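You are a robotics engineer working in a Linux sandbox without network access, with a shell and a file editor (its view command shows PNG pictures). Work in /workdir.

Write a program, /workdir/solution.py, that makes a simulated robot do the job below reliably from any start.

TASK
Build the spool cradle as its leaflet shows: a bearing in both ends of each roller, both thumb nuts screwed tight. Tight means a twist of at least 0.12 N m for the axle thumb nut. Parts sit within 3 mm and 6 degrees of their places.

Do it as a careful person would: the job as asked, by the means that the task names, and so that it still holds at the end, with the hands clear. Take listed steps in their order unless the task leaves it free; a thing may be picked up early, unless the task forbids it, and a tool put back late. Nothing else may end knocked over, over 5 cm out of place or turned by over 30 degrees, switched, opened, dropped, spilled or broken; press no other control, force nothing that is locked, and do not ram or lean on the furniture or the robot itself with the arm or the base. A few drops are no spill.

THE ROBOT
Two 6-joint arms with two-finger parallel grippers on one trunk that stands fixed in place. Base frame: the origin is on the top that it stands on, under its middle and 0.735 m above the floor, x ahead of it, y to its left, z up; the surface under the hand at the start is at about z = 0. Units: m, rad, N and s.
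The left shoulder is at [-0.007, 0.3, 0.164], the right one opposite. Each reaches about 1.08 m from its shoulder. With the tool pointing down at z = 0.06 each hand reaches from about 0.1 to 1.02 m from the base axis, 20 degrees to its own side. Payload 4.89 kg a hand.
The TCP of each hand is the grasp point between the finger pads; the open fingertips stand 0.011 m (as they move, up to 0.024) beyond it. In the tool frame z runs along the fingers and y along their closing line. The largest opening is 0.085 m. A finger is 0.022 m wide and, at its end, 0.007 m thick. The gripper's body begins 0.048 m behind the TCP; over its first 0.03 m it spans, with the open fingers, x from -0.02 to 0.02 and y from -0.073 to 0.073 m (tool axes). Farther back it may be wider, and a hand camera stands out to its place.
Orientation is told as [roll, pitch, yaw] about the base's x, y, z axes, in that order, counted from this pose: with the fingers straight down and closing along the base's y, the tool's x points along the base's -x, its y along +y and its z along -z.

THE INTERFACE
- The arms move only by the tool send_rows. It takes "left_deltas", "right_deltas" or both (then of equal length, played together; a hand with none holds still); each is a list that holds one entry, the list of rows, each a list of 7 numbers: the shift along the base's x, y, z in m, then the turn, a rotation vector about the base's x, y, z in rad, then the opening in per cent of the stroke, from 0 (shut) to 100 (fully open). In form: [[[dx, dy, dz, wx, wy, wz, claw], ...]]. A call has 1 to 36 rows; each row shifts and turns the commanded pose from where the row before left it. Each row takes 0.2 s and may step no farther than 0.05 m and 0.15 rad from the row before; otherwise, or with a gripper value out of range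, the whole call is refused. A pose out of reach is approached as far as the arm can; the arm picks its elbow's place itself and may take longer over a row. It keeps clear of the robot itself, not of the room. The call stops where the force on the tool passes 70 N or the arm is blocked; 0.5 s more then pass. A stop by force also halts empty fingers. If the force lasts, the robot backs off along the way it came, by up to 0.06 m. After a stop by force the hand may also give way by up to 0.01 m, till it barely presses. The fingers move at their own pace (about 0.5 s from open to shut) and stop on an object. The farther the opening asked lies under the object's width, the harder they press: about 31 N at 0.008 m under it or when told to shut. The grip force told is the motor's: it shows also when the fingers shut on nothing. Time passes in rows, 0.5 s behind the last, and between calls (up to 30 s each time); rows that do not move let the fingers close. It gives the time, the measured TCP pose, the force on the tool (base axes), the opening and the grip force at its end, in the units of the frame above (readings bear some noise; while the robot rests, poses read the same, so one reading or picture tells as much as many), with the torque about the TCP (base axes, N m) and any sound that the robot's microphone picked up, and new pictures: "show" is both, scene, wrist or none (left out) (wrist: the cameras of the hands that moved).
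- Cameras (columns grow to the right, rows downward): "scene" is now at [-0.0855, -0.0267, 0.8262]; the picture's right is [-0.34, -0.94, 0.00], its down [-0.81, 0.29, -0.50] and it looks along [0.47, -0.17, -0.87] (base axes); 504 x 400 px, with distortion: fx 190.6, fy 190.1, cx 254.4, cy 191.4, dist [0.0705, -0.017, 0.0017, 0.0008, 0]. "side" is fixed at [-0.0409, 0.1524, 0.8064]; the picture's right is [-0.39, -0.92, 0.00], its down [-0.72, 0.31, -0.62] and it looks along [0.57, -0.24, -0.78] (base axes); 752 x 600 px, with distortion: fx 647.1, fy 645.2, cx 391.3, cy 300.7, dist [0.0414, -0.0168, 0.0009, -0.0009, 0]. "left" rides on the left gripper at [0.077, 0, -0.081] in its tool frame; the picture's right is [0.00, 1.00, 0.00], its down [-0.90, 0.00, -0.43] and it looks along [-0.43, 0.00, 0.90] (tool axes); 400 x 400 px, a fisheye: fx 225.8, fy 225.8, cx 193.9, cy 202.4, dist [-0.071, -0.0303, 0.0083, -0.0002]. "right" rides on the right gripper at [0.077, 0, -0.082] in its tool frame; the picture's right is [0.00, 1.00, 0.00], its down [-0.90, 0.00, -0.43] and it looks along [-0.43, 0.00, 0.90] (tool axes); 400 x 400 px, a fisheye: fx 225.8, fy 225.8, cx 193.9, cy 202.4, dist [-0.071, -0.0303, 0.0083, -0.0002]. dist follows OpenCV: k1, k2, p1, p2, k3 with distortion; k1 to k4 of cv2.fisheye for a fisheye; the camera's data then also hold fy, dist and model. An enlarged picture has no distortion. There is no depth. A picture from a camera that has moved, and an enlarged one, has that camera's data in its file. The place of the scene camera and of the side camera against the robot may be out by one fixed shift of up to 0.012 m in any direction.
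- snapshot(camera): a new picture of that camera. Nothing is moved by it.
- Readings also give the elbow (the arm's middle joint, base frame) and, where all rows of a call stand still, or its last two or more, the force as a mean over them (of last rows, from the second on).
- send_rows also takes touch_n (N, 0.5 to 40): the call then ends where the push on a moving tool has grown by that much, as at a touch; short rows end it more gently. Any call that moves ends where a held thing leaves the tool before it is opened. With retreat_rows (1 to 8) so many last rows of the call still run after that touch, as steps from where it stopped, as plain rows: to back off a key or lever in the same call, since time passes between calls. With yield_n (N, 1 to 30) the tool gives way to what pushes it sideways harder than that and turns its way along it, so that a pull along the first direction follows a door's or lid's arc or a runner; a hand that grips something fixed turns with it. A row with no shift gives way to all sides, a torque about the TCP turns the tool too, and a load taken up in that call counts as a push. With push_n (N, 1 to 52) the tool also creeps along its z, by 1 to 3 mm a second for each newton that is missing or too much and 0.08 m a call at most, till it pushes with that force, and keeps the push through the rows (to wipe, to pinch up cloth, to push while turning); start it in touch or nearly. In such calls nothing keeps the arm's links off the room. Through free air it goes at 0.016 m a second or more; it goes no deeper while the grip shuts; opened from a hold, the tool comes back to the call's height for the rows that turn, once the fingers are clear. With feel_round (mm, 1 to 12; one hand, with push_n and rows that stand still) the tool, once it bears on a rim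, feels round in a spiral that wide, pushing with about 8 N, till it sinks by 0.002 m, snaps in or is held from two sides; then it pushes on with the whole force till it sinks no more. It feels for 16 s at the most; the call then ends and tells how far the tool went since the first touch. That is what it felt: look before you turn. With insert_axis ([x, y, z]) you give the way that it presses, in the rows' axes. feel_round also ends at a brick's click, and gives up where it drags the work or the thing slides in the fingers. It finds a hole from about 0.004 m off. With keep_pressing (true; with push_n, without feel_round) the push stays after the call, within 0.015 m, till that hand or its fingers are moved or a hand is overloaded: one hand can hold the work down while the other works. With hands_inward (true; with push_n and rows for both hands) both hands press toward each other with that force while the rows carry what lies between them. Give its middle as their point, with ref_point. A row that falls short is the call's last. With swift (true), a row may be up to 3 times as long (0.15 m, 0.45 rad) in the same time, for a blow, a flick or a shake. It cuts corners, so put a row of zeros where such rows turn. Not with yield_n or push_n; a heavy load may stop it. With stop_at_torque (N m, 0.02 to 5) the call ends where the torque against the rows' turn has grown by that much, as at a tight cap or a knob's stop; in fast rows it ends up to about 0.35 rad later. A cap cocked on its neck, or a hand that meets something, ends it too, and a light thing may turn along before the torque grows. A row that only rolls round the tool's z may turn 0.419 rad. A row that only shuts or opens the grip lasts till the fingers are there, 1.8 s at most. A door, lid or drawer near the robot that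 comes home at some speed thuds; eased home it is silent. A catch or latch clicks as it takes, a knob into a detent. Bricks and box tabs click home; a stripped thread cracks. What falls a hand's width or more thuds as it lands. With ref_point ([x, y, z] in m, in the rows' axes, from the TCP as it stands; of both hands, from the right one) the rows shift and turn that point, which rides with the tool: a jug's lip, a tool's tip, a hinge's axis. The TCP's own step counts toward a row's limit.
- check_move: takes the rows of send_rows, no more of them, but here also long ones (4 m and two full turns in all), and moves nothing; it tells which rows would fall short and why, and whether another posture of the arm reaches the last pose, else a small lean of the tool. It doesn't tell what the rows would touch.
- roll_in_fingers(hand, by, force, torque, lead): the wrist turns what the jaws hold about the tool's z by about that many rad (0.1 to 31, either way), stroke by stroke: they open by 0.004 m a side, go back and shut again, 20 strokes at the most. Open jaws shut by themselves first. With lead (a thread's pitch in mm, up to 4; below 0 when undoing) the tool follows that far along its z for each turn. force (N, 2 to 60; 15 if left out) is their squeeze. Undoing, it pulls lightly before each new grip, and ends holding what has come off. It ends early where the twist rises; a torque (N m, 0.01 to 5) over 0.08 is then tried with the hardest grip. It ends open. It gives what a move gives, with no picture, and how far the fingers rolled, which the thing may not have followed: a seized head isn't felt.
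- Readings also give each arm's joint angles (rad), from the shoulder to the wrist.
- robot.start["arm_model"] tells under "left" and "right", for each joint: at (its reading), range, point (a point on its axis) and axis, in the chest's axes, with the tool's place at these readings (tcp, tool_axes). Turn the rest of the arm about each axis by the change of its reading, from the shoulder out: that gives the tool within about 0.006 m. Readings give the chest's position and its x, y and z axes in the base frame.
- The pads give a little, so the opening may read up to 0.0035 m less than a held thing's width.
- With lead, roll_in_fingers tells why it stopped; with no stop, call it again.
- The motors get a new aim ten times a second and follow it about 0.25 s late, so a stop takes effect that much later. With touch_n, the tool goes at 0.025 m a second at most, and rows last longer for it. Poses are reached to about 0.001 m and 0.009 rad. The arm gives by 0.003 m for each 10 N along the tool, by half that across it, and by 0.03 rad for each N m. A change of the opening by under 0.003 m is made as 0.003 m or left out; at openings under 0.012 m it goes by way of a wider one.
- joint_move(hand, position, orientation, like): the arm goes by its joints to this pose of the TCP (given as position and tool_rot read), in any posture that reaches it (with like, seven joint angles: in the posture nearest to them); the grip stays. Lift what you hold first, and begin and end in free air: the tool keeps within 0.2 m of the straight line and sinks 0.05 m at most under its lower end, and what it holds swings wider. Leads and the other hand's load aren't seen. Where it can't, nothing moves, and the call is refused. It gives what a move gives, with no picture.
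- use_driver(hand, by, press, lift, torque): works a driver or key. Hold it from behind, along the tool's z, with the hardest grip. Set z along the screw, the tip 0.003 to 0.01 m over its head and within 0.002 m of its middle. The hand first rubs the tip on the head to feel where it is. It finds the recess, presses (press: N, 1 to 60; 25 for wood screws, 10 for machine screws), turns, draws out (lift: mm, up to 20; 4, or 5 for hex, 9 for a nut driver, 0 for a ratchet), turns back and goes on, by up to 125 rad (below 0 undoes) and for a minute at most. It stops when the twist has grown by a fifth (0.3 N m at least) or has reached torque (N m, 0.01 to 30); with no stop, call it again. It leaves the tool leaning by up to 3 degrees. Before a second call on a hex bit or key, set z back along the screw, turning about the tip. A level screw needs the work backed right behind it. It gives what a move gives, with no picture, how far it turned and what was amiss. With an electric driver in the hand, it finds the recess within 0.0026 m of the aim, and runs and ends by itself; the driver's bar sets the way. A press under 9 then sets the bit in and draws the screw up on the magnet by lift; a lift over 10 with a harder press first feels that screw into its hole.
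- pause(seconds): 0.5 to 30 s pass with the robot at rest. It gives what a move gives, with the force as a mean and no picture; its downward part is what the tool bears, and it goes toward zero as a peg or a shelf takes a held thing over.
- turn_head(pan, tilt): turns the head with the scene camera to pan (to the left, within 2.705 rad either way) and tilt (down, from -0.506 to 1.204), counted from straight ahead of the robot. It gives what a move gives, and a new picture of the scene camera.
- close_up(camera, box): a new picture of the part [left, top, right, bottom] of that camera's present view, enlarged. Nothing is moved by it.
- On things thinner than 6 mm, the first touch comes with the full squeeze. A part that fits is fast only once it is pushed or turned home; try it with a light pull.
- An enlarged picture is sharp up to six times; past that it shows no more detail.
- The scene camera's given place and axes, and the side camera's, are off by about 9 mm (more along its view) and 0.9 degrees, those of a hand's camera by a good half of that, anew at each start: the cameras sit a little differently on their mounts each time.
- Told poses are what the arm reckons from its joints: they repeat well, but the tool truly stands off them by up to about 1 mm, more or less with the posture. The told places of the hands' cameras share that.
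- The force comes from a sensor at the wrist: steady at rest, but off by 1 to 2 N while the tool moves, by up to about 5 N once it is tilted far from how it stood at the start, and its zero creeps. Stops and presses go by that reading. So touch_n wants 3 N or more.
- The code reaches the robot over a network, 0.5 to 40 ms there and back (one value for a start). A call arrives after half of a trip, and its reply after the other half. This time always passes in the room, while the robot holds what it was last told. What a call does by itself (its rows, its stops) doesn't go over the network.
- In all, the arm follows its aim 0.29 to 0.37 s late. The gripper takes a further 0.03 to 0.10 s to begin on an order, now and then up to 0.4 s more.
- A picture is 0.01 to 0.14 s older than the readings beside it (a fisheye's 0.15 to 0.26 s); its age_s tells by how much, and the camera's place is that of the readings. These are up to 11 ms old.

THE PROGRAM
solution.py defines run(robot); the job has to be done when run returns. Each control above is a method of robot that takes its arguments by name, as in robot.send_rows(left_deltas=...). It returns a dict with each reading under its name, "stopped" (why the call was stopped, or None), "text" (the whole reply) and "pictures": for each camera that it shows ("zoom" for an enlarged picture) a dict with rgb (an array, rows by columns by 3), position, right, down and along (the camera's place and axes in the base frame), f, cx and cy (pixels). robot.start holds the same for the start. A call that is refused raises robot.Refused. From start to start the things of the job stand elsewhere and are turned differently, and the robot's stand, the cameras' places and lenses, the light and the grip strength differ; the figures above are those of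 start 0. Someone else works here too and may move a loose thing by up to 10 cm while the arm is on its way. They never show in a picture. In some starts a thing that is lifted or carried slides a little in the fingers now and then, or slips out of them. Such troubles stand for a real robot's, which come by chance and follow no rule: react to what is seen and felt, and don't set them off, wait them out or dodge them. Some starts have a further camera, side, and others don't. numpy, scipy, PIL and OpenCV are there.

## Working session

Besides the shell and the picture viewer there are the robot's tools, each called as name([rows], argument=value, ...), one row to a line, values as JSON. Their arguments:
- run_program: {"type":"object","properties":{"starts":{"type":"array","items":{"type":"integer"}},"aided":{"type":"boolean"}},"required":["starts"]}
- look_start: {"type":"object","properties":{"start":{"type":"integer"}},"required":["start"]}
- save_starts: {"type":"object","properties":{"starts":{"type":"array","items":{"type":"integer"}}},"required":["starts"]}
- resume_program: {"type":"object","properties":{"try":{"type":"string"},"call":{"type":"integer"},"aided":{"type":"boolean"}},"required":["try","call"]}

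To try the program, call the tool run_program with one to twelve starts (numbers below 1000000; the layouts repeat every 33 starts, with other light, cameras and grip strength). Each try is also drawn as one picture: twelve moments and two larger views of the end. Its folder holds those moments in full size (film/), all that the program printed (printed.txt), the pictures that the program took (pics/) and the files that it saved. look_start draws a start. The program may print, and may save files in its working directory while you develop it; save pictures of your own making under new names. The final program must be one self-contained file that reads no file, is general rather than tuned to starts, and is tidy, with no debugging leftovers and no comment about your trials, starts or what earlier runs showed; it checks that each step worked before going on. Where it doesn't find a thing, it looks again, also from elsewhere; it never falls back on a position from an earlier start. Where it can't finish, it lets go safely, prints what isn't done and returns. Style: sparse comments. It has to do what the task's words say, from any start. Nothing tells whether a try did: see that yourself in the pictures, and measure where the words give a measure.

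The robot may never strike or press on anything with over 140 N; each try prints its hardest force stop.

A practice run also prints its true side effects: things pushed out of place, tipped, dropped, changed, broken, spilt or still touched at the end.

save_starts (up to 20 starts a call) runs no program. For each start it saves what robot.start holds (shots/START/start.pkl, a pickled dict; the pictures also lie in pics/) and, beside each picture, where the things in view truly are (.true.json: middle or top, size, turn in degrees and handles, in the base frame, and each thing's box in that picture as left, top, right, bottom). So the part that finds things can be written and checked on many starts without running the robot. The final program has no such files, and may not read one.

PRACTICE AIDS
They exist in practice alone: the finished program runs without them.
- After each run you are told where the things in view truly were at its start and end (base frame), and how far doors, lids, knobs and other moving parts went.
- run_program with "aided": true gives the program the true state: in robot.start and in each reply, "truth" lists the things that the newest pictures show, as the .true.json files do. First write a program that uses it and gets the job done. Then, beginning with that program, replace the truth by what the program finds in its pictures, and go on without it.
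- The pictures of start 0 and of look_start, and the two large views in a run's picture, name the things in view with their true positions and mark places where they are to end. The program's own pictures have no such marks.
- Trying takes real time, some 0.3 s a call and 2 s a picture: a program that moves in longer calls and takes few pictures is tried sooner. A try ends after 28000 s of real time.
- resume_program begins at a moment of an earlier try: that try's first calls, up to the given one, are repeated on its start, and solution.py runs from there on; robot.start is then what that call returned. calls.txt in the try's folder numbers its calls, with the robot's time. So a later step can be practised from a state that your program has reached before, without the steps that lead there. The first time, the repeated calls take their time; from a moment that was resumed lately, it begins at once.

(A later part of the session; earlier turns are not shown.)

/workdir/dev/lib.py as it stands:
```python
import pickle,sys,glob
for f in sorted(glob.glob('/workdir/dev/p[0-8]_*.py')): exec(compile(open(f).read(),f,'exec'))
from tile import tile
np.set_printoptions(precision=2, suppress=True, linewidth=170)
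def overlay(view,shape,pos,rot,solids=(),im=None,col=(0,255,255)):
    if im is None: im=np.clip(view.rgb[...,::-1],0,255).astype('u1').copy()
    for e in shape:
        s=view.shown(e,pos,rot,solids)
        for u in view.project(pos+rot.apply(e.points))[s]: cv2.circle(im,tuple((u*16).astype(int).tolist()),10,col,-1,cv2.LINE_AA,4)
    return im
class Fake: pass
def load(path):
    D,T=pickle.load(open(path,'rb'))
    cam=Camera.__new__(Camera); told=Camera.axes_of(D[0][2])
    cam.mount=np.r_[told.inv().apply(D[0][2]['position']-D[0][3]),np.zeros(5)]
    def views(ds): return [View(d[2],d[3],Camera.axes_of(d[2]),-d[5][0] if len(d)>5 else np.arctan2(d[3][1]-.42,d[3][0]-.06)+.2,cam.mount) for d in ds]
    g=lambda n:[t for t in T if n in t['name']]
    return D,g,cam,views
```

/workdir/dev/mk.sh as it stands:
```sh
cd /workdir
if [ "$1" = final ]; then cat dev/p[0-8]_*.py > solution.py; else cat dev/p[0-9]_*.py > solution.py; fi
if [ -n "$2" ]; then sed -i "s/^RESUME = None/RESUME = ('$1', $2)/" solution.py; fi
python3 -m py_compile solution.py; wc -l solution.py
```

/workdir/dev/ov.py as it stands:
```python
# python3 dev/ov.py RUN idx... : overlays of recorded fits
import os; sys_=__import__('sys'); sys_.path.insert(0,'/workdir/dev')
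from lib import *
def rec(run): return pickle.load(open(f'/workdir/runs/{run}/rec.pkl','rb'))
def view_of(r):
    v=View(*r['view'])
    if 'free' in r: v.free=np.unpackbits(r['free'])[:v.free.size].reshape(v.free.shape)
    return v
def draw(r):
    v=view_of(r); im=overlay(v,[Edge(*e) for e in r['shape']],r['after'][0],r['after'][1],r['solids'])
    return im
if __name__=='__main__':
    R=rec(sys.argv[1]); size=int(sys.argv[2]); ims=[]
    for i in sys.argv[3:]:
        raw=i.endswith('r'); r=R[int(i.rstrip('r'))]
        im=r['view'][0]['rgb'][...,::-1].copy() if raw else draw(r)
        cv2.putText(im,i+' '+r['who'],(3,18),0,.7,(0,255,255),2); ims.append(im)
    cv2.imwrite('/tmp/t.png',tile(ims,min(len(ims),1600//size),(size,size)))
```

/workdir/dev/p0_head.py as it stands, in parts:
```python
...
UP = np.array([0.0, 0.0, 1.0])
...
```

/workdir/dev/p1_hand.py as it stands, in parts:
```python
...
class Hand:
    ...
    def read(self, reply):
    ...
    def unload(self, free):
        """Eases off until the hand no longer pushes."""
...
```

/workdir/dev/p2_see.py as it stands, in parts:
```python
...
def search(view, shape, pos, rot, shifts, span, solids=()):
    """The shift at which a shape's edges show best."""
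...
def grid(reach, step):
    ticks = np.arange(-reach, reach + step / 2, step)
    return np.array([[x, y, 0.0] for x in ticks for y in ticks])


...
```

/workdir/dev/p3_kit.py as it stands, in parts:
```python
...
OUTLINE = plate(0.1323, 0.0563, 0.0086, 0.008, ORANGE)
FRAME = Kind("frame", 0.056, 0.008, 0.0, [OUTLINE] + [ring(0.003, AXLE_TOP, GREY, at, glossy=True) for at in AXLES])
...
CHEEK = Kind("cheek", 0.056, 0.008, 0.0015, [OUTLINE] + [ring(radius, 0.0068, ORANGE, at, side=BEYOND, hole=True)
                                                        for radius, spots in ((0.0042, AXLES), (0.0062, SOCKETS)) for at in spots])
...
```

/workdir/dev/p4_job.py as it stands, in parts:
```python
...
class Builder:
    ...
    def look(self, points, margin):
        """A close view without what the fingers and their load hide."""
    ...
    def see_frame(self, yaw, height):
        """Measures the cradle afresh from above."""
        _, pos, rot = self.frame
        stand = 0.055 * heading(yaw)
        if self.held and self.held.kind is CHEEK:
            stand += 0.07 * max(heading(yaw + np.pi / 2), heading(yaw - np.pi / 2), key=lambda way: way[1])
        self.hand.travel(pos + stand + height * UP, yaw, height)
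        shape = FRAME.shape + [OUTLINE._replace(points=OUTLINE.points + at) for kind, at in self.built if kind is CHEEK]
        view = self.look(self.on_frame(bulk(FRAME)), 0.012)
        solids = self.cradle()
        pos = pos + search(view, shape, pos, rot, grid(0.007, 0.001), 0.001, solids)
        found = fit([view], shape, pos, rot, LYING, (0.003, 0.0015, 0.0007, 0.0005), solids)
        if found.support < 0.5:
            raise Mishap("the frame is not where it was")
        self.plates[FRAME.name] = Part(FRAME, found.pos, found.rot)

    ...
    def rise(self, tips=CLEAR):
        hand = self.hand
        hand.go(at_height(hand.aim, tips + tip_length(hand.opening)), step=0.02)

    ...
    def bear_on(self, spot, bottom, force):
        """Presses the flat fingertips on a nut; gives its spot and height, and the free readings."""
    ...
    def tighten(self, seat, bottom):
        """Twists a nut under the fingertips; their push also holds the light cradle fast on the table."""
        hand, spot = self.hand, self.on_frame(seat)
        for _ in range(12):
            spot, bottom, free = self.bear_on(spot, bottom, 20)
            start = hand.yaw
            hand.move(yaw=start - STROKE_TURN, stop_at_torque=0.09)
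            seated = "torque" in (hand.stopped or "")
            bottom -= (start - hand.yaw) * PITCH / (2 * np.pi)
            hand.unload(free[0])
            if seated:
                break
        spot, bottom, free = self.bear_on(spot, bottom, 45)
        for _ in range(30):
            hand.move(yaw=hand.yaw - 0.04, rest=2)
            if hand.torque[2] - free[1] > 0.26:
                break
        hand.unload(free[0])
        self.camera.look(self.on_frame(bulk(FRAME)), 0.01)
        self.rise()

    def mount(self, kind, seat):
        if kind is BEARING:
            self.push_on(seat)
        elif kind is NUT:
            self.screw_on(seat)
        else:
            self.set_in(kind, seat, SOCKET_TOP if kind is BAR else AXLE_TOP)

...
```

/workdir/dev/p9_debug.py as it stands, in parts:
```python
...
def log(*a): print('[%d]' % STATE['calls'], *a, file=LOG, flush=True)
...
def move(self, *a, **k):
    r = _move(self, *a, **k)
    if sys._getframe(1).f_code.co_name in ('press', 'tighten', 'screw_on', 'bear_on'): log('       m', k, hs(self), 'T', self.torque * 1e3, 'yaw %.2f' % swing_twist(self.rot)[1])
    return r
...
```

```bash
cd /workdir; cat runs/021_start1/log.txt | grep -e " m {'yaw" -e truth -e "@" -e '!!' -e lower -e Error -e " see " | sed -e "s/'rest': [02]//" -e 's/aim \[[^]]*\]//' -e "s/'yaw': np.float64([-0-9.]*)//" -e "s/'yaw': [-0-9.]*//" | cut -c1-140 | head -64
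```

```text
[314]      fit 0 see moved [-0.3 -0.3  0. ] [0. 0. 0.] support 1.00 
[317]    lower 0.0273 5 -> 0.0277 pos [177.8 -58.2  27.7]  F [-0.9 -1.   0.1] open 41.6 
[318]      fit 1 see moved [-0.1 -0.3  0. ] [0. 0. 0.] support 1.00 
[328]    lower 0.1040 5 [ -0.3  -0.  -27.8] -> 0.1070 pos [ 433.2 -200.5  134.8]  F [-0.7 -0.8  1.2] open 28.3 stopped in row
[333]        m {} pos [ 432.9 -200.3  133.2]  F [-0.9 -0.4  0.4] open 38.4  T [  70. -150.  -10.] yaw 1.80
[338]        m {} pos [ 433.5 -200.5  133.1]  F [-1.1 -0.7  0.6] open 38.4  T [ 110. -160.    0.] yaw 1.80
[345]      fit 5 see moved [-0.1 -0.1  0. ] [0. 0. 0.] support 1.00 
[348]    lower 0.1140 4 [ -0.   -0.  -23.7] -> 0.1197 pos [ 433.5 -201.7  143.4]  F [-0.6 -0.5  0.6] open 16.0 stopped in row
[350]        m {, 'stop_at_torque': 0.09} pos [ 434.9 -202.   142.4]  F [-0.6  1.2 13.7] open 16.4  T [ 180. -170.   30.] yaw 2.70
[355]      fit 6 see moved [-0.1  0.2  0. ] [0. 0. 0.] support 1.00 
[357]    lower 0.1138 4 [ -0.   -0.  -23.7] -> 0.1189 pos [ 433.3 -202.9  142.6]  F [-1.2 -1.   1.1] open 16.0 stopped in row
[359]        m {, 'stop_at_torque': 0.09} pos [ 434.4 -203.2  141.5]  F [ 2.2  0.  13.8] open 16.4  T [ 240. -180.  -30.] yaw 2.70
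[364]      fit 7 see moved [0.3 0.  0. ] [0. 0. 0.] support 1.00 
[369]    lower 0.1130 4 [ -0.   -0.  -23.7] -> 0.1179 pos [ 433.  -204.9  141.6]  F [-0.8 -0.4  1. ] open 16.0 stopped in row
[371]        m {, 'stop_at_torque': 0.09} pos [ 435.2 -204.9  140.8]  F [ 2.1  0.2 13.5] open 16.4  T [ 160. -250.   10.] yaw 2.70
[376]      fit 8 see moved [ 0.1 -0.2  0. ] [0. 0. 0.] support 1.00 
[378]    lower 0.1120 4 [ -0.   -0.  -23.7] -> 0.1169 pos [ 433.5 -206.4  140.6]  F [-0.8 -1.   0.9] open 16.0 stopped in row
[380]        m {, 'stop_at_torque': 0.09} pos [ 434.3 -207.1  139.4]  F [-0.2  1.6 14.8] open 16.0  T [ 180. -110.   30.] yaw 2.69
[385]      fit 9 see moved [0.  0.2 0. ] [0. 0. 0.] support 1.00 
[387]    lower 0.1110 4 [ -0.   -0.  -23.7] -> 0.1160 pos [ 433.9 -206.7  139.7]  F [-1.  -0.7  1.7] open 16.0 stopped in row
[389]        m {, 'stop_at_torque': 0.09} pos [ 434.6 -207.2  138.6]  F [-2.9  2.3 14.6] open 16.4  T [ 160. -120.   20.] yaw 2.69
[394]      fit 10 see moved [ 0.3 -0.2  0. ] [0. 0. 0.] support 1.00 
[397]    lower 0.1101 4 [ -0.   -0.  -23.7] -> 0.1152 pos [ 434.8 -207.5  138.9]  F [-1.4 -0.1  0.9] open 16.0 stopped in row
[399]      @ send_rows {'stop_at_torque': 0.09} ['stopped in row 27 (left hand): the torque grew by the amount asked; the commanded pose is 
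[399]        m {, 'stop_at_torque': 0.09} pos [ 434.8 -208.2  138.2]  F [-1.2 -1.2  1.8] open 16.0 stopped in row T [  90. -150.  -10.] yaw 
[403]      fit 11 see moved [-0.1  0.2  0. ] [0. 0. 0.] support 1.00 
[405]    lower 0.1096 4 [ -0.   -0.  -23.7] -> 0.1144 pos [ 435.  -208.3  138.1]  F [-0.5  0.   1.4] open 16.0 stopped in row
[407]        m {, } pos [ 435.5 -209.6  137.9]  F [-3.2  5.1 37. ] open 16.8  T [390. 220. 120.] yaw 0.98
[408]        m {, } pos [ 435.4 -209.5  137.9]  F [-3.8  2.5 36.4] open 16.8  T [410. 190. 170.] yaw 0.94
[409]        m {, } pos [ 435.4 -209.4  137.9]  F [-3.5  1.8 36.8] open 16.4  T [460. 180. 220.] yaw 0.90
[410]        m {, } pos [ 435.4 -209.4  137.9]  F [-3.7  1.7 36.4] open 16.4  T [470. 150. 210.] yaw 0.86
[411]        m {, } pos [ 435.3 -209.3  137.9]  F [-3.2  1.8 36.4] open 16.4  T [430. 210. 210.] yaw 0.82
[412]        m {, } pos [ 435.4 -209.6  137.9]  F [-2.7  1.9 36.8] open 16.4  T [450. 280. 250.] yaw 0.78
[413]        m {, } pos [ 435.2 -209.9  137.8]  F [-2.9  0.8 35.9] open 16.8  T [420. 280. 210.] yaw 0.74
[414]        m {, } pos [ 434.9 -210.3  137.8]  F [-3.4  1.  36.2] open 16.8  T [480. 240. 220.] yaw 0.70
[415]        m {, } pos [ 434.1 -209.9  137.9]  F [-4.5 -0.2 36. ] open 16.8  T [430. 150. 270.] yaw 0.67
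[417]       truth [('frame', [0.462, -0.171, 0.055], -137.0), ('b nut', [0.437, -0.208, 0.107], 72.0)]
[420]      fit 12 see moved [0.2 0.1 0. ] [0. 0. 0.] support 1.00 
[423]    lower 0.0273 5 -> 0.0271 pos [ 253.3 -206.1   27.1]  F [-1.1 -0.3  0.6] open 41.2 
[424]      fit 13 see moved [-0.  -0.2  0. ] [0. 0. 0.] support 1.00 
[435]    lower 0.1040 5 [  0.7  -0.  -25.8] -> 0.1069 pos [ 500.1 -149.   132.7]  F [-1.5 -0.2  1.3] open 28.3 stopped in row
[440]        m {} pos [ 500.  -149.3  131.3]  F [-0.4 -0.2  0.1] open 38.4  T [ 20. -60. -10.] yaw 1.92
[445]        m {} pos [ 499.9 -149.1  130.9]  F [-0.2 -0.6  0.5] open 38.0  T [ 80. -40. -10.] yaw 1.91
[452]      fit 17 see moved [0.1 0.3 0. ] [0. 0. 0.] support 1.00 
[454]    lower 0.1140 4 [ -0.   -0.  -23.7] -> 0.1198 pos [ 499.2 -149.3  143.5]  F [-0.6 -0.9  1.6] open 15.6 stopped in row
[456]        m {, 'stop_at_torque': 0.09} pos [ 500.1 -150.2  142.2]  F [-0.9  0.1 13.8] open 16.4  T [-230. -110.   20.] yaw 2.82
[461]      fit 18 see moved [-0.1  0.2  0. ] [0. 0. 0.] support 1.00 
[463]    lower 0.1139 4 [ -0.   -0.  -23.7] -> 0.1191 pos [ 500.3 -150.3  142.8]  F [-1.  -0.6  1. ] open 15.6 stopped in row
[465]        m {, 'stop_at_torque': 0.09} pos [ 500.2 -151.1  141.3]  F [-3.2 -0.3 14.2] open 16.0  T [  30. -110.   30.] yaw 2.81
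[470]      fit 19 see moved [ 0.2 -0.   0. ] [0. 0. 0.] support 1.00 
[472]    lower 0.1132 4 [ -0.   -0.  -23.7] -> 0.1182 pos [ 500.8 -150.5  141.9]  F [-0.5 -0.8  0.9] open 15.6 stopped in row
[474]        m {, 'stop_at_torque': 0.09} pos [ 502.  -150.7  140.4]  F [-0.6 -0.9 14.1] open 16.0  T [ -10. -170.   30.] yaw 2.82
[479]      fit 20 see moved [-0.1  0.2  0. ] [0. 0. 0.] support 1.00 
[481]    lower 0.1123 4 [ -0.   -0.  -23.7] -> 0.1172 pos [ 500.6 -150.3  140.9]  F [-0.5 -0.8  1.7] open 15.6 stopped in row
[483]        m {, 'stop_at_torque': 0.09} pos [ 502.1 -151.5  139.8]  F [-0.3 -0.9 11.5] open 16.0  T [-40. -60.  30.] yaw 2.81
[488]      fit 21 see moved [0.2 0.2 0. ] [0. 0. 0.] support 1.00 
[491]    lower 0.1113 4 [ -0.   -0.  -23.7] -> 0.1165 pos [ 501.1 -151.9  140.2]  F [-0.6 -0.7  1.1] open 15.6 stopped in row
[493]        m {, 'stop_at_torque': 0.09} pos [ 502.6 -152.2  138.6]  F [ 2.6  0.7 11.2] open 16.4  T [  20. -200.   20.] yaw 2.82
[498]      fit 22 see moved [ 0.1 -0.1  0. ] [0. 0. 0.] support 1.00 
[500]    lower 0.1106 4 [ -0.   -0.  -23.7] -> 0.1154 pos [ 502.1 -152.   139.1]  F [-0.6 -0.4  1.6] open 15.6 stopped in row
[502]      @ send_rows {'stop_at_torque': 0.09} ['stopped in row 29 (left hand): the torque grew by the amount asked; the commanded pose is 
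[502]        m {, 'stop_at_torque': 0.09} pos [ 504.  -151.9  138.4]  F [-0.8 -0.7  0.8] open 15.6 stopped in row T [  50. -100.    0.] yaw 
[506]      fit 23 see moved [0.1 0.2 0. ] [0. 0. 0.] support 1.00 
[508]    lower 0.1097 4 [ -0.   -0.  -23.7] -> 0.1146 pos [ 501.9 -152.4  138.3]  F [ 0.  -0.2  1.1] open 15.6 stopped in row
```

```bash
cd /workdir; cat runs/021_start1/log.txt | grep -e " m {'yaw" -e truth -e '!!' | sed -e "s/'rest': [02]//" -e 's/aim \[[^]]*\]//' -e "s/'yaw': np.float64([-0-9.]*)//" -e "s/'yaw': [-0-9.]*//" | cut -c1-170 | tail -14; cat runs/021_start1/printed.txt | tail -20 | cut -c1-300; grep -h "cradle frame" -A12 shots/*/pics/*side.true.json 2>/dev/null | head -5; python3 - <<'E'
import glob,pickle
for f in sorted(glob.glob('/workdir/runs/009_start*/data.pkl')):
    D,T=pickle.load(open(f,'rb'))
    g=lambda n:[t for t in T if n in t['name']][0]
    print(f.split('/')[-2],g('cradle frame')['centre'][:2],g('cradle frame')['yaw'],'cheek',g('cheek')['centre'][:2],g('cheek')['yaw'],'rack',g('rack')['centre'][:2],g('rack')['yaw'])
E
```

```text
[483]        m {, 'stop_at_torque': 0.09} pos [ 502.1 -151.5  139.8]  F [-0.3 -0.9 11.5] open 16.0  T [-40. -60.  30.] yaw 2.81
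[493]        m {, 'stop_at_torque': 0.09} pos [ 502.6 -152.2  138.6]  F [ 2.6  0.7 11.2] open 16.4  T [  20. -200.   20.] yaw 2.82
[502]        m {, 'stop_at_torque': 0.09} pos [ 504.  -151.9  138.4]  F [-0.8 -0.7  0.8] open 15.6 stopped in row T [  50. -100.    0.] yaw -2.42
[510]        m {, } pos [ 502.6 -153.2  137.8]  F [-4.2  2.9 35.8] open 16.4  T [150. 220. 110.] yaw 1.10
[511]        m {, } pos [ 502.6 -153.3  137.8]  F [-3.4  2.2 36.5] open 16.4  T [140. 290. 130.] yaw 1.06
[512]        m {, } pos [ 502.6 -153.3  137.8]  F [-3.3  1.  37. ] open 16.4  T [280. 260. 160.] yaw 1.02
[513]        m {, } pos [ 502.7 -153.4  137.7]  F [-3.8  2.2 36.4] open 16.4  T [170. 200. 160.] yaw 0.98
[514]        m {, } pos [ 502.8 -153.5  137.9]  F [-3.5  1.4 36.6] open 16.8  T [190. 150. 180.] yaw 0.94
[515]        m {, } pos [ 502.8 -153.7  137.9]  F [-3.5  2.1 36.6] open 16.8  T [160. 260. 200.] yaw 0.90
[516]        m {, } pos [ 502.8 -153.6  137.9]  F [-2.   2.4 36. ] open 16.4  T [100. 120. 200.] yaw 0.86
[517]        m {, } pos [ 503.1 -153.9  137.9]  F [-3.9  2.4 35.7] open 16.8  T [ 50.  60. 190.] yaw 0.82
[518]        m {, } pos [ 503.  -154.   137.9]  F [-3.2  1.5 35.4] open 16.4  T [120. 140. 240.] yaw 0.78
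[519]        m {, } pos [ 502.9 -154.   137.9]  F [-1.3 -1.3 35.4] open 16.0  T [ 80.  80. 300.] yaw 0.75
[521]       truth [('frame', [0.46, -0.161, 0.055], -156.0), ('b nut', [0.424, -0.188, 0.107], 53.0), ('b nut', [0.504, -0.152, 0.107], 153.0)]
{"time_s": 0.0, "things": [{"name": "cradle frame", "centre": [0.33, -0.197, 0.055], "size": [0.132, 0.056, 0.11], "yaw": 162.0, "tilt": 0, "foot_top_z": [0.0, 0.11], "box": [488, 315, 546, 429]}, {"name": "sealed roller bearing", "centre": [0.678, -0.029, 0.015], "size": [0.022, 0.022, 0.007], "yaw": 169.0, "tilt": 0, "foot_top_z": [0.011, 0.018], "box": [318, 247, 332, 259]}, {"name": "sealed roller bearing", "centre": [0.637, -0.021, 0.015], "size": [0.022, 0.022, 0.007], "yaw": 169.0, "tilt": 0, "foot_top_z": [0.011, 0.018], "box": [321, 265, 335, 277]}, {"name": "sealed roller bearing", "centre": [0.67, -0.07, 0.015], "size": [0.022, 0.022, 0.007], "yaw": 169.0, "tilt": 0, "foot_top_z": [0.011, 0.018], "box": [343, 243, 356, 255]}, {"name": "sealed roller bearing", "centre": [0.629, -0.062, 0.015], "size": [0.022, 0.022, 0.007], "yaw": 169.0, "tilt": 0, "foot_top_z": [0.011, 0.018], "box": [347, 261, 361, 274]}, {"name": "flanged roller", "centre": [0.272, -0.082, 0.036], "size": [0.038, 0.038, 0.072], "yaw": -114.0, "tilt": 0, "foot_top_z": [0.0, 0.072], "box": [448, 412, 482, 463]}, {"name": "axle spacer", "centre": [0.483, -0.078, 0.004], "size": [0.014, 0.012, 0.008], "yaw": 151.0, "tilt": 0, "foot_top_z": [0.0, 0.008], "box": [394, 328, 403, 338]}, {"name": "brace bar", "centre": [0.659, -0.125, 0.051], "size": [0.012, 0.012, 0.091], "yaw": 169.0, "tilt": 0, "foot_top_z": [0.005, 0.096], "box": [377, 207, 386, 245]}, {"name": "flanged roller", "centre": [0.544, -0.19, 0.036], "size": [0.038, 0.038, 0.072], "yaw": 123.0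, "tilt": 0, "foot_top_z": [0.0, 0.072], "box": [434, 247, 461, 294]}, {"name": "axle spacer", "centre": [0.187, -0.104, 0.004], "size": [0.014, 0.012, 0.008], "yaw": 37.0, "tilt": 0, "foot_top_z": [0.0, 0.008], "box": [503, 492, 514, 504]}, {"name": "brace bar", "centre": [0.618, -0.117, 0.051], "size": [0.012, 0.012, 0.091], "yaw": 169.0, "tilt": 0, "foot_top_z": [0.005, 0.096], "box": [383, 224, 390, 263]}, {"name": "cradle cheek", "centre": [0.339, 0.022, 0.004], "size": [0.132, 0.056, 0.008], "yaw": -13.0, "tilt": 0, "foot_top_z": [0.0, 0.008], "box": [347, 390, 401, 483]}, {"name": "axle thumb nut", "centre": [0.517, 0.023, 0.007], "size": [0.029, 0.029, 0.014], "yaw": -107.0, "tilt": 0, "foot_top_z": [0.0, 0.014], "box": [318, 326, 338, 346]}, {"name": "axle thumb nut", "centre": [0.255, -0.28, 0.007], "size": [0.029, 0.029, 0.014], "yaw": 3.0, "tilt": 0, "foot_top_z": [0.0, 0.014], "box": [584, 395, 607, 417]}, {"name": "spool cradle leaflet", "centre": [0.546, -0.414, 0.133], "size": [0.42, 0.193, 0.265], "yaw": -170.0, "tilt": 0, "foot_top_z": [0.0, 0.265], "box": [445, 46, 754, 355]}, {"name": "bearing rack", "centre": [0.648, -0.073, 0.011], "size": [0.088, 0.142, 0.021], "yaw": 169.0, "tilt": 0, "foot_top_z": [0.0, 0.021], "box": [311, 238, 402, 288]}]}
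--
{"time_s": 0.0, "things": [{"name": "cradle frame", "centre": [0.456, -0.16, 0.055], "size": [0.132, 0.056, 0.11], "yaw": -135.0, "tilt": 0, "foot_top_z": [0.0, 0.11], "box": [304, 301, 385, 410]}, {"name": "sealed roller bearing", "centre": [0.656, 0.012, 0.015], "size": [0.022, 0.022, 0.007], "yaw": 168.0, "tilt": 0, "foot_top_z": [0.011, 0.018], "box": [442, 507, 461, 527]}, {"name": "sealed roller bearing", "centre": [0.615, 0.021, 0.015], "size": [0.022, 0.022, 0.007], "yaw": 168.0, "tilt": 0, "foot_top_z": [0.011, 0.018], "box": [453, 478, 471, 497]}, {"name": "sealed roller bearing", "centre": [0.647, -0.029, 0.015], "size": [0.022, 0.022, 0.007], "yaw": 168.0, "tilt": 0, "foot_top_z": [0.011, 0.018], "box": [409, 496, 428, 516]}, {"name": "sealed roller bearing", "centre": [0.606, -0.02, 0.015], "size": [0.022, 0.022, 0.007], "yaw": 168.0, "tilt": 0, "foot_top_z": [0.011, 0.018], "box": [420, 466, 438, 485]}, {"name": "flanged roller", "centre": [0.333, -0.108, 0.036], "size": [0.038, 0.038, 0.072], "yaw": -117.0, "tilt": 0, "foot_top_z": [0.0, 0.072], "box": [380, 267, 406, 318]}, {"name": "axle spacer", "centre": [0.567, -0.17, 0.004], "size": [0.014, 0.012, 0.008], "yaw": -30.0, "tilt": 0, "foot_top_z": [0.0, 0.008], "box": [313, 429, 324, 441]}, {"name": "brace bar", "centre": [0.635, -0.083, 0.051], "size": [0.012, 0.012, 0.091], "yaw": 168.0, "tilt": 0, "foot_top_z": [0.005, 0.096], "box": [367, 453, 380, 492]}, {"name": "flanged roller", "centre": [0.312, -0.028, 0.036], "size": [0.038, 0.038, 0.072], "yaw": 169.0, "tilt": 0, "foot_top_z": [0.0, 0.072], "box": [435, 262, 463, 314]}, {"name": "axle spacer", "centre": [0.167, -0.181, 0.004], "size": [0.014, 0.012, 0.008], "yaw": 98.0, "tilt": 0, "foot_top_z": [0.0, 0.008], "box": [362, 223, 370, 232]}, {"name":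 "brace bar", "centre": [0.594, -0.075, 0.051], "size": [0.012, 0.012, 0.091], "yaw": 168.0, "tilt": 0, "foot_top_z": [0.005, 0.096], "box": [381, 422, 392, 463]}, {"name": "cradle cheek", "centre": [0.436, -0.027, 0.004], "size": [0.132, 0.056, 0.008], "yaw": -173.0, "tilt": 0, "foot_top_z": [0.0, 0.008], "box": [418, 329, 460, 410]}, {"name": "axle thumb nut", "centre": [0.179, -0.058, 0.007], "size": [0.029, 0.029, 0.014], "yaw": 76.0, "tilt": 0, "foot_top_z": [0.0, 0.014], "box": [429, 229, 447, 246]}, {"name": "axle thumb nut", "centre": [0.253, -0.206, 0.007], "size": [0.029, 0.029, 0.014], "yaw": 168.0, "tilt": 0, "foot_top_z": [0.0, 0.014], "box": [330, 252, 349, 269]}, {"name": "spool cradle leaflet", "centre": [0.404, -0.403, 0.133], "size": [0.42, 0.193, 0.265], "yaw": 164.0, "tilt": 0, "foot_top_z": [0.0, 0.265], "box": [-2, 83, 315, 461]}, {"name": "bearing rack", "centre": [0.625, -0.031, 0.011], "size": [0.088, 0.142, 0.021], "yaw": 168.0, "tilt": 0, "foot_top_z": [0.0, 0.021], "box": [352, 444, 483, 546]}]}
--
{"time_s": 0.0, "things": [{"name": "cradle frame", "centre": [0.379, -0.089, 0.055], "size": [0.132, 0.056, 0.11], "yaw": 0.0, "tilt": 0, "foot_top_z": [0.0, 0.11], "box": [402, 300, 478, 430]}, {"name": "sealed roller bearing", "centre": [0.629, -0.074, 0.015], "size": [0.022, 0.022, 0.007], "yaw": -166.0, "tilt": 0, "foot_top_z": [0.011, 0.018], "box": [363, 223, 379, 238]}, {"name": "sealed roller bearing", "centre": [0.588, -0.085, 0.015], "size": [0.022, 0.022, 0.007], "yaw": -166.0, "tilt": 0, "foot_top_z": [0.011, 0.018], "box": [378, 243, 395, 257]}, {"name": "sealed roller bearing", "centre": [0.639, -0.115, 0.015], "size": [0.022, 0.022, 0.007], "yaw": -166.0, "tilt": 0, "foot_top_z": [0.011, 0.018], "box": [389, 212, 404, 226]}, {"name":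 "sealed roller bearing", "centre": [0.599, -0.125, 0.015], "size": [0.022, 0.022, 0.007], "yaw": -166.0, "tilt": 0, "foot_top_z": [0.011, 0.018], "box": [404, 230, 420, 245]}, {"name": "flanged roller", "centre": [0.418, -0.187, 0.036], "size": [0.038, 0.038, 0.072], "yaw": 93.0, "tilt": 0, "foot_top_z": [0.0, 0.072], "box": [486, 290, 523, 347]}, {"name": "axle spacer", "centre": [0.598, -0.007, 0.004], "size": [0.014, 0.012, 0.008], "yaw": 141.0, "tilt": 0, "foot_top_z": [0.0, 0.008], "box": [325, 256, 336, 267]}, {"name": "brace bar", "centre": [0.653, -0.169, 0.051], "size": [0.012, 0.012, 0.091], "yaw": -166.0, "tilt": 0, "foot_top_z": [0.005, 0.096], "box": [425, 160, 436, 205]}, {"name": "flanged roller", "centre": [0.184, -0.068, 0.036], "size": [0.038, 0.038, 0.072], "yaw": 27.0, "tilt": 0, "foot_top_z": [0.0, 0.072], "box": [462, 492, 505, 551]}, {"name": "axle spacer", "centre": [0.254, -0.036, 0.004], "size": [0.014, 0.012, 0.008], "yaw": 34.0, "tilt": 0, "foot_top_z": [0.0, 0.008], "box": [425, 475, 437, 489]}, {"name": "brace bar", "centre": [0.612, -0.18, 0.051], "size": [0.012, 0.012, 0.091], "yaw": -166.0, "tilt": 0, "foot_top_z": [0.005, 0.096], "box": [441, 178, 453, 223]}, {"name": "cradle cheek", "centre": [0.407, -0.006, 0.004], "size": [0.132, 0.056, 0.008], "yaw": -178.0, "tilt": 0, "foot_top_z": [0.0, 0.008], "box": [332, 329, 405, 429]}, {"name": "axle thumb nut", "centre": [0.301, -0.156, 0.007], "size": [0.029, 0.029, 0.014], "yaw": -158.0, "tilt": 0, "foot_top_z": [0.0, 0.014], "box": [502, 403, 527, 429]}, {"name": "axle thumb nut", "centre": [0.307, 0.05, 0.007], "size": [0.029, 0.029, 0.014], "yaw": -92.0, "tilt": 0, "foot_top_z": [0.0, 0.014], "box": [331, 445, 357, 472]}, {"name": "spool cradle leaflet", "centre": [0.458, -0.419, 0.133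], "size": [0.42, 0.193, 0.265], "yaw": -176.0, "tilt": 0, "foot_top_z": [0.0, 0.265], "box": [516, 18, 784, 422]}, {"name": "bearing rack", "centre": [0.621, -0.127, 0.011], "size": [0.088, 0.142, 0.021], "yaw": -166.0, "tilt": 0, "foot_top_z": [0.0, 0.021], "box": [352, 195, 465, 272]}]}
009_start1 [0.456, -0.16] -135.0 cheek [0.436, -0.027] -173.0 rack [0.625, -0.031] 168.0
009_start10 [0.379, -0.089] 0.0 cheek [0.407, -0.006] -178.0 rack [0.621, -0.127] -166.0
009_start11 [0.386, -0.152] 54.0 cheek [0.385, 0.045] 11.0 rack [0.654, -0.177] 164.0
009_start2 [0.449, -0.113] 10.0 cheek [0.422, 0.009] -73.0 rack [0.598, -0.106] 162.0
009_start3 [0.48, -0.164] -20.0 cheek [0.482, 0.008] 1.0 rack [0.644, -0.024] 164.0
009_start33 [0.33, -0.197] 162.0 cheek [0.339, 0.022] -13.0 rack [0.648, -0.073] 169.0
009_start4 [0.553, -0.172] -16.0 cheek [0.528, -0.025] 94.0 rack [0.658, -0.029] -162.0
009_start5 [0.326, -0.176] 170.0 cheek [0.42, -0.005] 21.0 rack [0.605, -0.025] 152.0
009_start6 [0.449, -0.193] -101.0 cheek [0.454, -0.04] -140.0 rack [0.624, -0.146] -167.0
009_start7 [0.421, -0.166] 46.0 cheek [0.504, 0.021] -3.0 rack [0.637, -0.036] -176.0
009_start8 [0.499, -0.093] 105.0 cheek [0.37, -0.033] -104.0 rack [0.656, -0.091] 147.0
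009_start9 [0.4, -0.108] 1.0 cheek [0.359, 0.004] -178.0 rack [0.602, -0.073] -159.0
```

```bash
cd /workdir/dev; cp p4_job.py /tmp/p4_keep.py; python3 - <<'E'
s=open('p4_job.py').read()
a=s.index('        spot, bottom, free = self.bear_on(spot, bottom, 45)'); b=s.index('    def mount(')
s=s[:a]+'''        self.camera.look(spot + 0.1 * UP, 0.03)
        spot, bottom, free = self.bear_on(spot, bottom, 58)
        for d in [-0.05] * 12 + [0.05] * 10:
            hand.move(yaw=hand.yaw + d, rest=3)
            self.camera.look(spot + 0.1 * UP, 0.09)
        hand.unload(free[0])
        self.rise()

'''+s[b:]
s=s.replace("            hand.unload(free[0])\n            if seated:","            hand.unload(free[0])\n            self.camera.look(spot, 0.09)\n            if seated:")
open('p4_job.py','w').write(s)
E
ls ../runs/021_start1 | grep state; sh mk.sh 021_start1 418; cp /tmp/p4_keep.py p4_job.py
```

```text
state_311.pkl
state_418.pkl
1107 solution.py
```

resume_program(try="021_start1", call=418, aided=true)

```text
start 1: the program ran to its end; ended at 686 s after 14 calls; force stops 0; side effects: cr nut1 is still touched; picture: runs/022_start1/film.png
truly, at the start (base frame, m): cradle frame middle [0.456, -0.16, 0.055], turned -135.0 degrees; sealed roller bearing middle [0.656, 0.012, 0.015], turned 168.0 degrees; sealed roller bearing middle [0.615, 0.021, 0.015], turned 168.0 degrees; sealed roller bearing middle [0.647, -0.029, 0.015], turned 168.0 degrees; sealed roller bearing middle [0.606, -0.02, 0.015], turned 168.0 degrees; flanged roller middle [0.333, -0.108, 0.036], turned -117.0 degrees; axle spacer middle [0.567, -0.17, 0.004], turned -30.0 degrees; brace bar middle [0.635, -0.083, 0.051], turned 168.0 degrees; flanged roller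 middle [0.312, -0.028, 0.036], turned 169.0 degrees; axle spacer middle [0.167, -0.181, 0.004], turned 98.0 degrees; brace bar middle [0.594, -0.075, 0.051], turned 168.0 degrees; cradle cheek middle [0.436, -0.027, 0.004], turned -173.0 degrees; axle thumb nut middle [0.179, -0.058, 0.007], turned 76.0 degrees; axle thumb nut middle [0.253, -0.206, 0.007], turned 168.0 degrees; spool cradle leaflet middle [0.404, -0.403, 0.133], turned 164.0 degrees; bearing rack middle [0.625, -0.031, 0.011], turned 168.0 degrees
truly, at the end (base frame, m): cradle frame middle [0.463, -0.172, 0.055], turned -140.0 degrees; flanged roller middle [0.436, -0.208, 0.047], turned -118.0 degrees; axle spacer middle [0.503, -0.151, 0.087], turned -110.0 degrees; brace bar middle [0.464, -0.151, 0.054], turned 106.0 degrees; flanged roller middle [0.503, -0.151, 0.047], turned -116.0 degrees; brace bar middle [0.442, -0.17, 0.054], turned 76.0 degrees; cradle cheek middle [0.462, -0.172, 0.095], turned -140.0 degrees; axle thumb nut middle [0.436, -0.208, 0.107], turned 69.0 degrees; spool cradle leaflet middle [0.404, -0.403, 0.133], turned 164.0 degrees; bearing rack middle [0.625, -0.031, 0.011], turned 168.0 degrees; bed probe middle [0.826, -0.005, 0.01], turned -180.0 degrees
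Not done: the frame is not where it was
```

```bash
cd /workdir; python3 - <<'E'
import re
last=''
for l in open('runs/022_start1/log.txt'):
    if " m {'yaw" in l:
        m=re.search(r'F (\[[^]]*\]).*T \[([^]]*)\] yaw (\S+)',l); last='F%s Tz %s yaw %s'%(m[1],m[2].split()[-1],m[3])
    if 'truth' in l: print(l.split()[0],last,re.findall(r"\('(.{5})', \[[^,]*, [^,]*, ([^]]*)\], ([^)]*)\)",l)); last=''
    if '!!' in l or 'Error' in l: print(l)
E
```

```text
[432] !! the frame is not where it was
```

```bash
cd /workdir; cut -c1-170 runs/022_start1/log.txt; cd dev; python3 ov.py 022_start1 600 2r 2
```

```text
[418] >> screw_on [-44.  10.  99.]
[418]    roomiest [ 251.  -207.    27.3] .. 0.0410 [57] -> [-1.5644, 0.0235] 
[420]      fit 0 see moved [-0.   0.1  0. ] [0. 0. 0.] support 1.00 
[423]    lower 0.0273 5 -> 0.0271 pos [ 251.2 -205.8   27.1] aim [ 252.8 -206.3   26.5] F [-1.2 -0.8  1. ] open 40.8 
[424]      fit 1 see moved [-0.2 -0.3  0. ] [0. 0. 0.] support 1.00 
[428]    settle [ 252.8 -206.4   27.3] -> None pos [ 252.8 -206.    27.8] aim [ 252.8 -206.4   27.3] F [-1.1 -0.8  0.5] open 40.8 
[429]    roomiest [ 496.8 -139.4  126.9] .. 0.0370 [52] -> [-1.4748, 0.0055] 
[432]      fit 2 see_frame moved [ 0.1 -2.2  0. ] [ 0.   0.  -3.8] support 0.44 
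[432] !! the frame is not where it was
```

View /tmp/t.png

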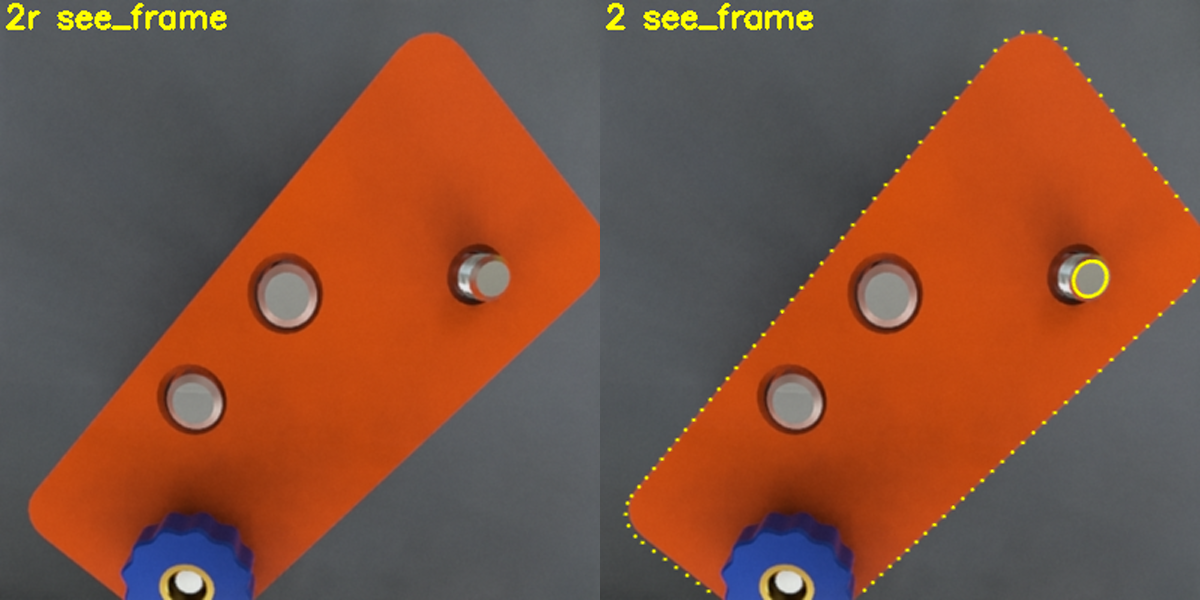

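```bash
cd /workdir/dev; python3 - <<'E'
s=open('p4_job.py').read()
s=s.replace('''        shape = FRAME.shape + [OUTLINE._replace(points=OUTLINE.points + at) for kind, at in self.built if kind is CHEEK]
''','''        shape = [OUTLINE._replace(points=OUTLINE.points + at) for kind, at in self.built if kind is CHEEK] or [OUTLINE]
        shape += FRAME.shape[1:]
''')
s=s.replace("grid(0.007, 0.001), 0.001, solids)","grid(0.012, 0.001), 0.001, solids)")
open('p4_job.py','w').write(s)
E
cp p4_job.py /tmp/p4_keep.py; python3 - <<'E'
s=open('p4_job.py').read()
a=s.index('        spot, bottom, free = self.bear_on(spot, bottom, 45)'); b=s.index('    def mount(')
s=s[:a]+'''        self.camera.look(spot + 0.1 * UP, 0.03)
        spot, bottom, free = self.bear_on(spot, bottom, 58)
        for d in [-0.05] * 12 + [0.05] * 10:
            hand.move(yaw=hand.yaw + d, rest=3)
            self.camera.look(spot + 0.1 * UP, 0.09)
        hand.unload(free[0])
        self.rise()

'''+s[b:]
s=s.replace("            hand.unload(free[0])\n            if seated:","            hand.unload(free[0])\n            self.camera.look(spot, 0.09)\n            if seated:")
open('p4_job.py','w').write(s)
E
sh mk.sh 021_start1 418; cp /tmp/p4_keep.py p4_job.py; cat > tq.py <<'E'
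import re,sys
last=''
for l in open('/workdir/runs/%s/log.txt'%sys.argv[1]):
    if " m {'yaw" in l:
        m=re.search(r'F (\[[^]]*\]).*T \[([^]]*)\] yaw (\S+)',l); last='F%s Tz %s yaw %s'%(m[1],m[2].split()[-1],m[3])
    if 'truth' in l: print(l.split()[0],last,' '.join('%s %s %s'%x for x in re.findall(r"\('(.{5})', \[[^,]*, [^,]*, ([^]]*)\], ([^)]*)\)",l))); last=''
    if '!!' in l or 'Error' in l: print(l)
E
```

```text
1108 solution.py
```

resume_program(try="021_start1", call=418, aided=true)

```text
start 1: the program ran to its end; ended at 926 s after 147 calls; force stops 0; side effects: none; picture: runs/023_start1/film.png
truly, at the start (base frame, m): cradle frame middle [0.456, -0.16, 0.055], turned -135.0 degrees; sealed roller bearing middle [0.656, 0.012, 0.015], turned 168.0 degrees; sealed roller bearing middle [0.615, 0.021, 0.015], turned 168.0 degrees; sealed roller bearing middle [0.647, -0.029, 0.015], turned 168.0 degrees; sealed roller bearing middle [0.606, -0.02, 0.015], turned 168.0 degrees; flanged roller middle [0.333, -0.108, 0.036], turned -117.0 degrees; axle spacer middle [0.567, -0.17, 0.004], turned -30.0 degrees; brace bar middle [0.635, -0.083, 0.051], turned 168.0 degrees; flanged roller middle [0.312, -0.028, 0.036], turned 169.0 degrees; axle spacer middle [0.167, -0.181, 0.004], turned 98.0 degrees; brace bar middle [0.594, -0.075, 0.051], turned 168.0 degrees; cradle cheek middle [0.436, -0.027, 0.004], turned -173.0 degrees; axle thumb nut middle [0.179, -0.058, 0.007], turned 76.0 degrees; axle thumb nut middle [0.253, -0.206, 0.007], turned 168.0 degrees; spool cradle leaflet middle [0.404, -0.403, 0.133], turned 164.0 degrees; bearing rack middle [0.625, -0.031, 0.011], turned 168.0 degrees
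truly, at the end (base frame, m): cradle frame middle [0.464, -0.176, 0.055], turned -143.0 degrees; flanged roller middle [0.435, -0.211, 0.047], turned -122.0 degrees; brace bar middle [0.467, -0.155, 0.054], turned 103.0 degrees; flanged roller middle [0.506, -0.158, 0.047], turned -119.0 degrees; brace bar middle [0.443, -0.173, 0.054], turned 72.0 degrees; cradle cheek middle [0.464, -0.176, 0.094], turned -143.0 degrees; axle thumb nut middle [0.435, -0.211, 0.107], turned 66.0 degrees; axle thumb nut middle [0.505, -0.158, 0.107], turned 169.0 degrees; bearing rack middle [0.625, -0.031, 0.011], turned 168.0 degrees; spool cradle leaflet middle [0.404, -0.403, 0.133], turned 164.0 degrees; round blower middle [0.849, -0.149, 0.008], turned -172.0 degrees; bed probe middle [0.826, -0.005, 0.01], turned -180.0 degrees; square fan middle [0.85, -0.245, 0.005], turned 175.0 degrees; grooved rest middle [0.87, -0.005, 0.004], turned 180.0 degrees
```

```bash
cd /workdir; python3 dev/tq.py 023_start1
```

```text
[459] F[-0.6 -1.2 14.3] Tz 30. yaw 2.62 frame 0.055 -140.0 b nut 0.107 69.0 b nut 0.111 -18.0
[469] F[-0.9  1.5 14.4] Tz 30. yaw 2.82 frame 0.055 -141.0 b nut 0.107 68.0 b nut 0.11 79.0
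[479] F[ 1.3  1.5 13.9] Tz 40. yaw 2.82 frame 0.055 -141.0 b nut 0.107 68.0 b nut 0.109 175.0
[489] F[ 2.1  0.9 13.4] Tz 30. yaw 2.82 frame 0.055 -142.0 b nut 0.107 68.0 b nut 0.108 -88.0
[500] F[ 1.6  0.5 13.7] Tz 30. yaw 2.82 frame 0.055 -142.0 b nut 0.107 67.0 b nut 0.107 9.0
[510] F[-0.7 -1.   1.3] Tz 0. yaw -2.05 frame 0.055 -142.0 b nut 0.107 67.0 b nut 0.107 -175.0
[511]  frame 0.055 -142.0 b nut 0.107 67.0 b nut 0.107 -175.0
[521] F[-3.6  1.6 46.3] Tz 120. yaw 1.09 frame 0.055 -143.0 b nut 0.106 66.0 b nut 0.106 -178.0
[523] F[-4.9  2.2 46.2] Tz 120. yaw 1.04 frame 0.055 -143.0 b nut 0.106 66.0 b nut 0.106 179.0
[525] F[-2.4  1.8 46.2] Tz 170. yaw 0.99 frame 0.055 -143.0 b nut 0.106 66.0 b nut 0.106 176.0
[527] F[-3.   2.3 46.2] Tz 180. yaw 0.94 frame 0.055 -143.0 b nut 0.106 66.0 b nut 0.106 174.0
[529] F[-3.   2.8 46.4] Tz 180. yaw 0.89 frame 0.055 -143.0 b nut 0.106 66.0 b nut 0.106 171.0
[531] F[-0.8 -0.3  4. ] Tz 30. yaw 0.84 frame 0.055 -143.0 b nut 0.107 66.0 b nut 0.107 169.0
[533] F[-1.2 -0.8  4.6] Tz 50. yaw 0.79 frame 0.055 -143.0 b nut 0.107 66.0 b nut 0.106 169.0
[535] F[-1.3 -0.2  5. ] Tz 50. yaw 0.75 frame 0.055 -143.0 b nut 0.107 66.0 b nut 0.106 169.0
[537] F[-0.4 -0.2  5.2] Tz 50. yaw 0.69 frame 0.055 -143.0 b nut 0.107 66.0 b nut 0.106 169.0
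[539] F[-0.8 -0.1  5.1] Tz 40. yaw 0.65 frame 0.055 -143.0 b nut 0.107 66.0 b nut 0.106 169.0
[541] F[-1.4 -1.3  5.1] Tz 50. yaw 0.60 frame 0.055 -143.0 b nut 0.107 66.0 b nut 0.106 169.0
[543] F[-2.3 -0.7  5.3] Tz 40. yaw 0.54 frame 0.055 -143.0 b nut 0.107 66.0 b nut 0.106 169.0
[545] F[-0.3 -0.3  5.1] Tz -30. yaw 0.59 frame 0.055 -143.0 b nut 0.107 66.0 b nut 0.106 169.0
[547] F[1.  0.3 5.3] Tz -20. yaw 0.64 frame 0.055 -143.0 b nut 0.107 66.0 b nut 0.107 169.0
[549] F[-1.3 -0.3  5.2] Tz -40. yaw 0.69 frame 0.055 -143.0 b nut 0.107 66.0 b nut 0.106 169.0
[551] F[-0.1  0.2  5.2] Tz -20. yaw 0.74 frame 0.055 -143.0 b nut 0.107 66.0 b nut 0.106 169.0
[553] F[-0.4 -0.8  4.8] Tz -20. yaw 0.79 frame 0.055 -143.0 b nut 0.107 66.0 b nut 0.106 169.0
[555] F[ 2.2 -0.3  4.1] Tz -40. yaw 0.84 frame 0.055 -143.0 b nut 0.107 66.0 b nut 0.107 169.0
[557] F[1.3 0.1 5. ] Tz -30. yaw 0.89 frame 0.055 -143.0 b nut 0.107 66.0 b nut 0.107 169.0
[559] F[-0.4 -0.8  4.8] Tz -30. yaw 0.94 frame 0.055 -143.0 b nut 0.107 66.0 b nut 0.106 169.0
[561] F[-0.1 -0.6  4.2] Tz -40. yaw 0.99 frame 0.055 -143.0 b nut 0.107 66.0 b nut 0.106 169.0
[563] F[ 1.3 -0.3  4.9] Tz -40. yaw 1.04 frame 0.055 -143.0 b nut 0.107 66.0 b nut 0.107 169.0
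```

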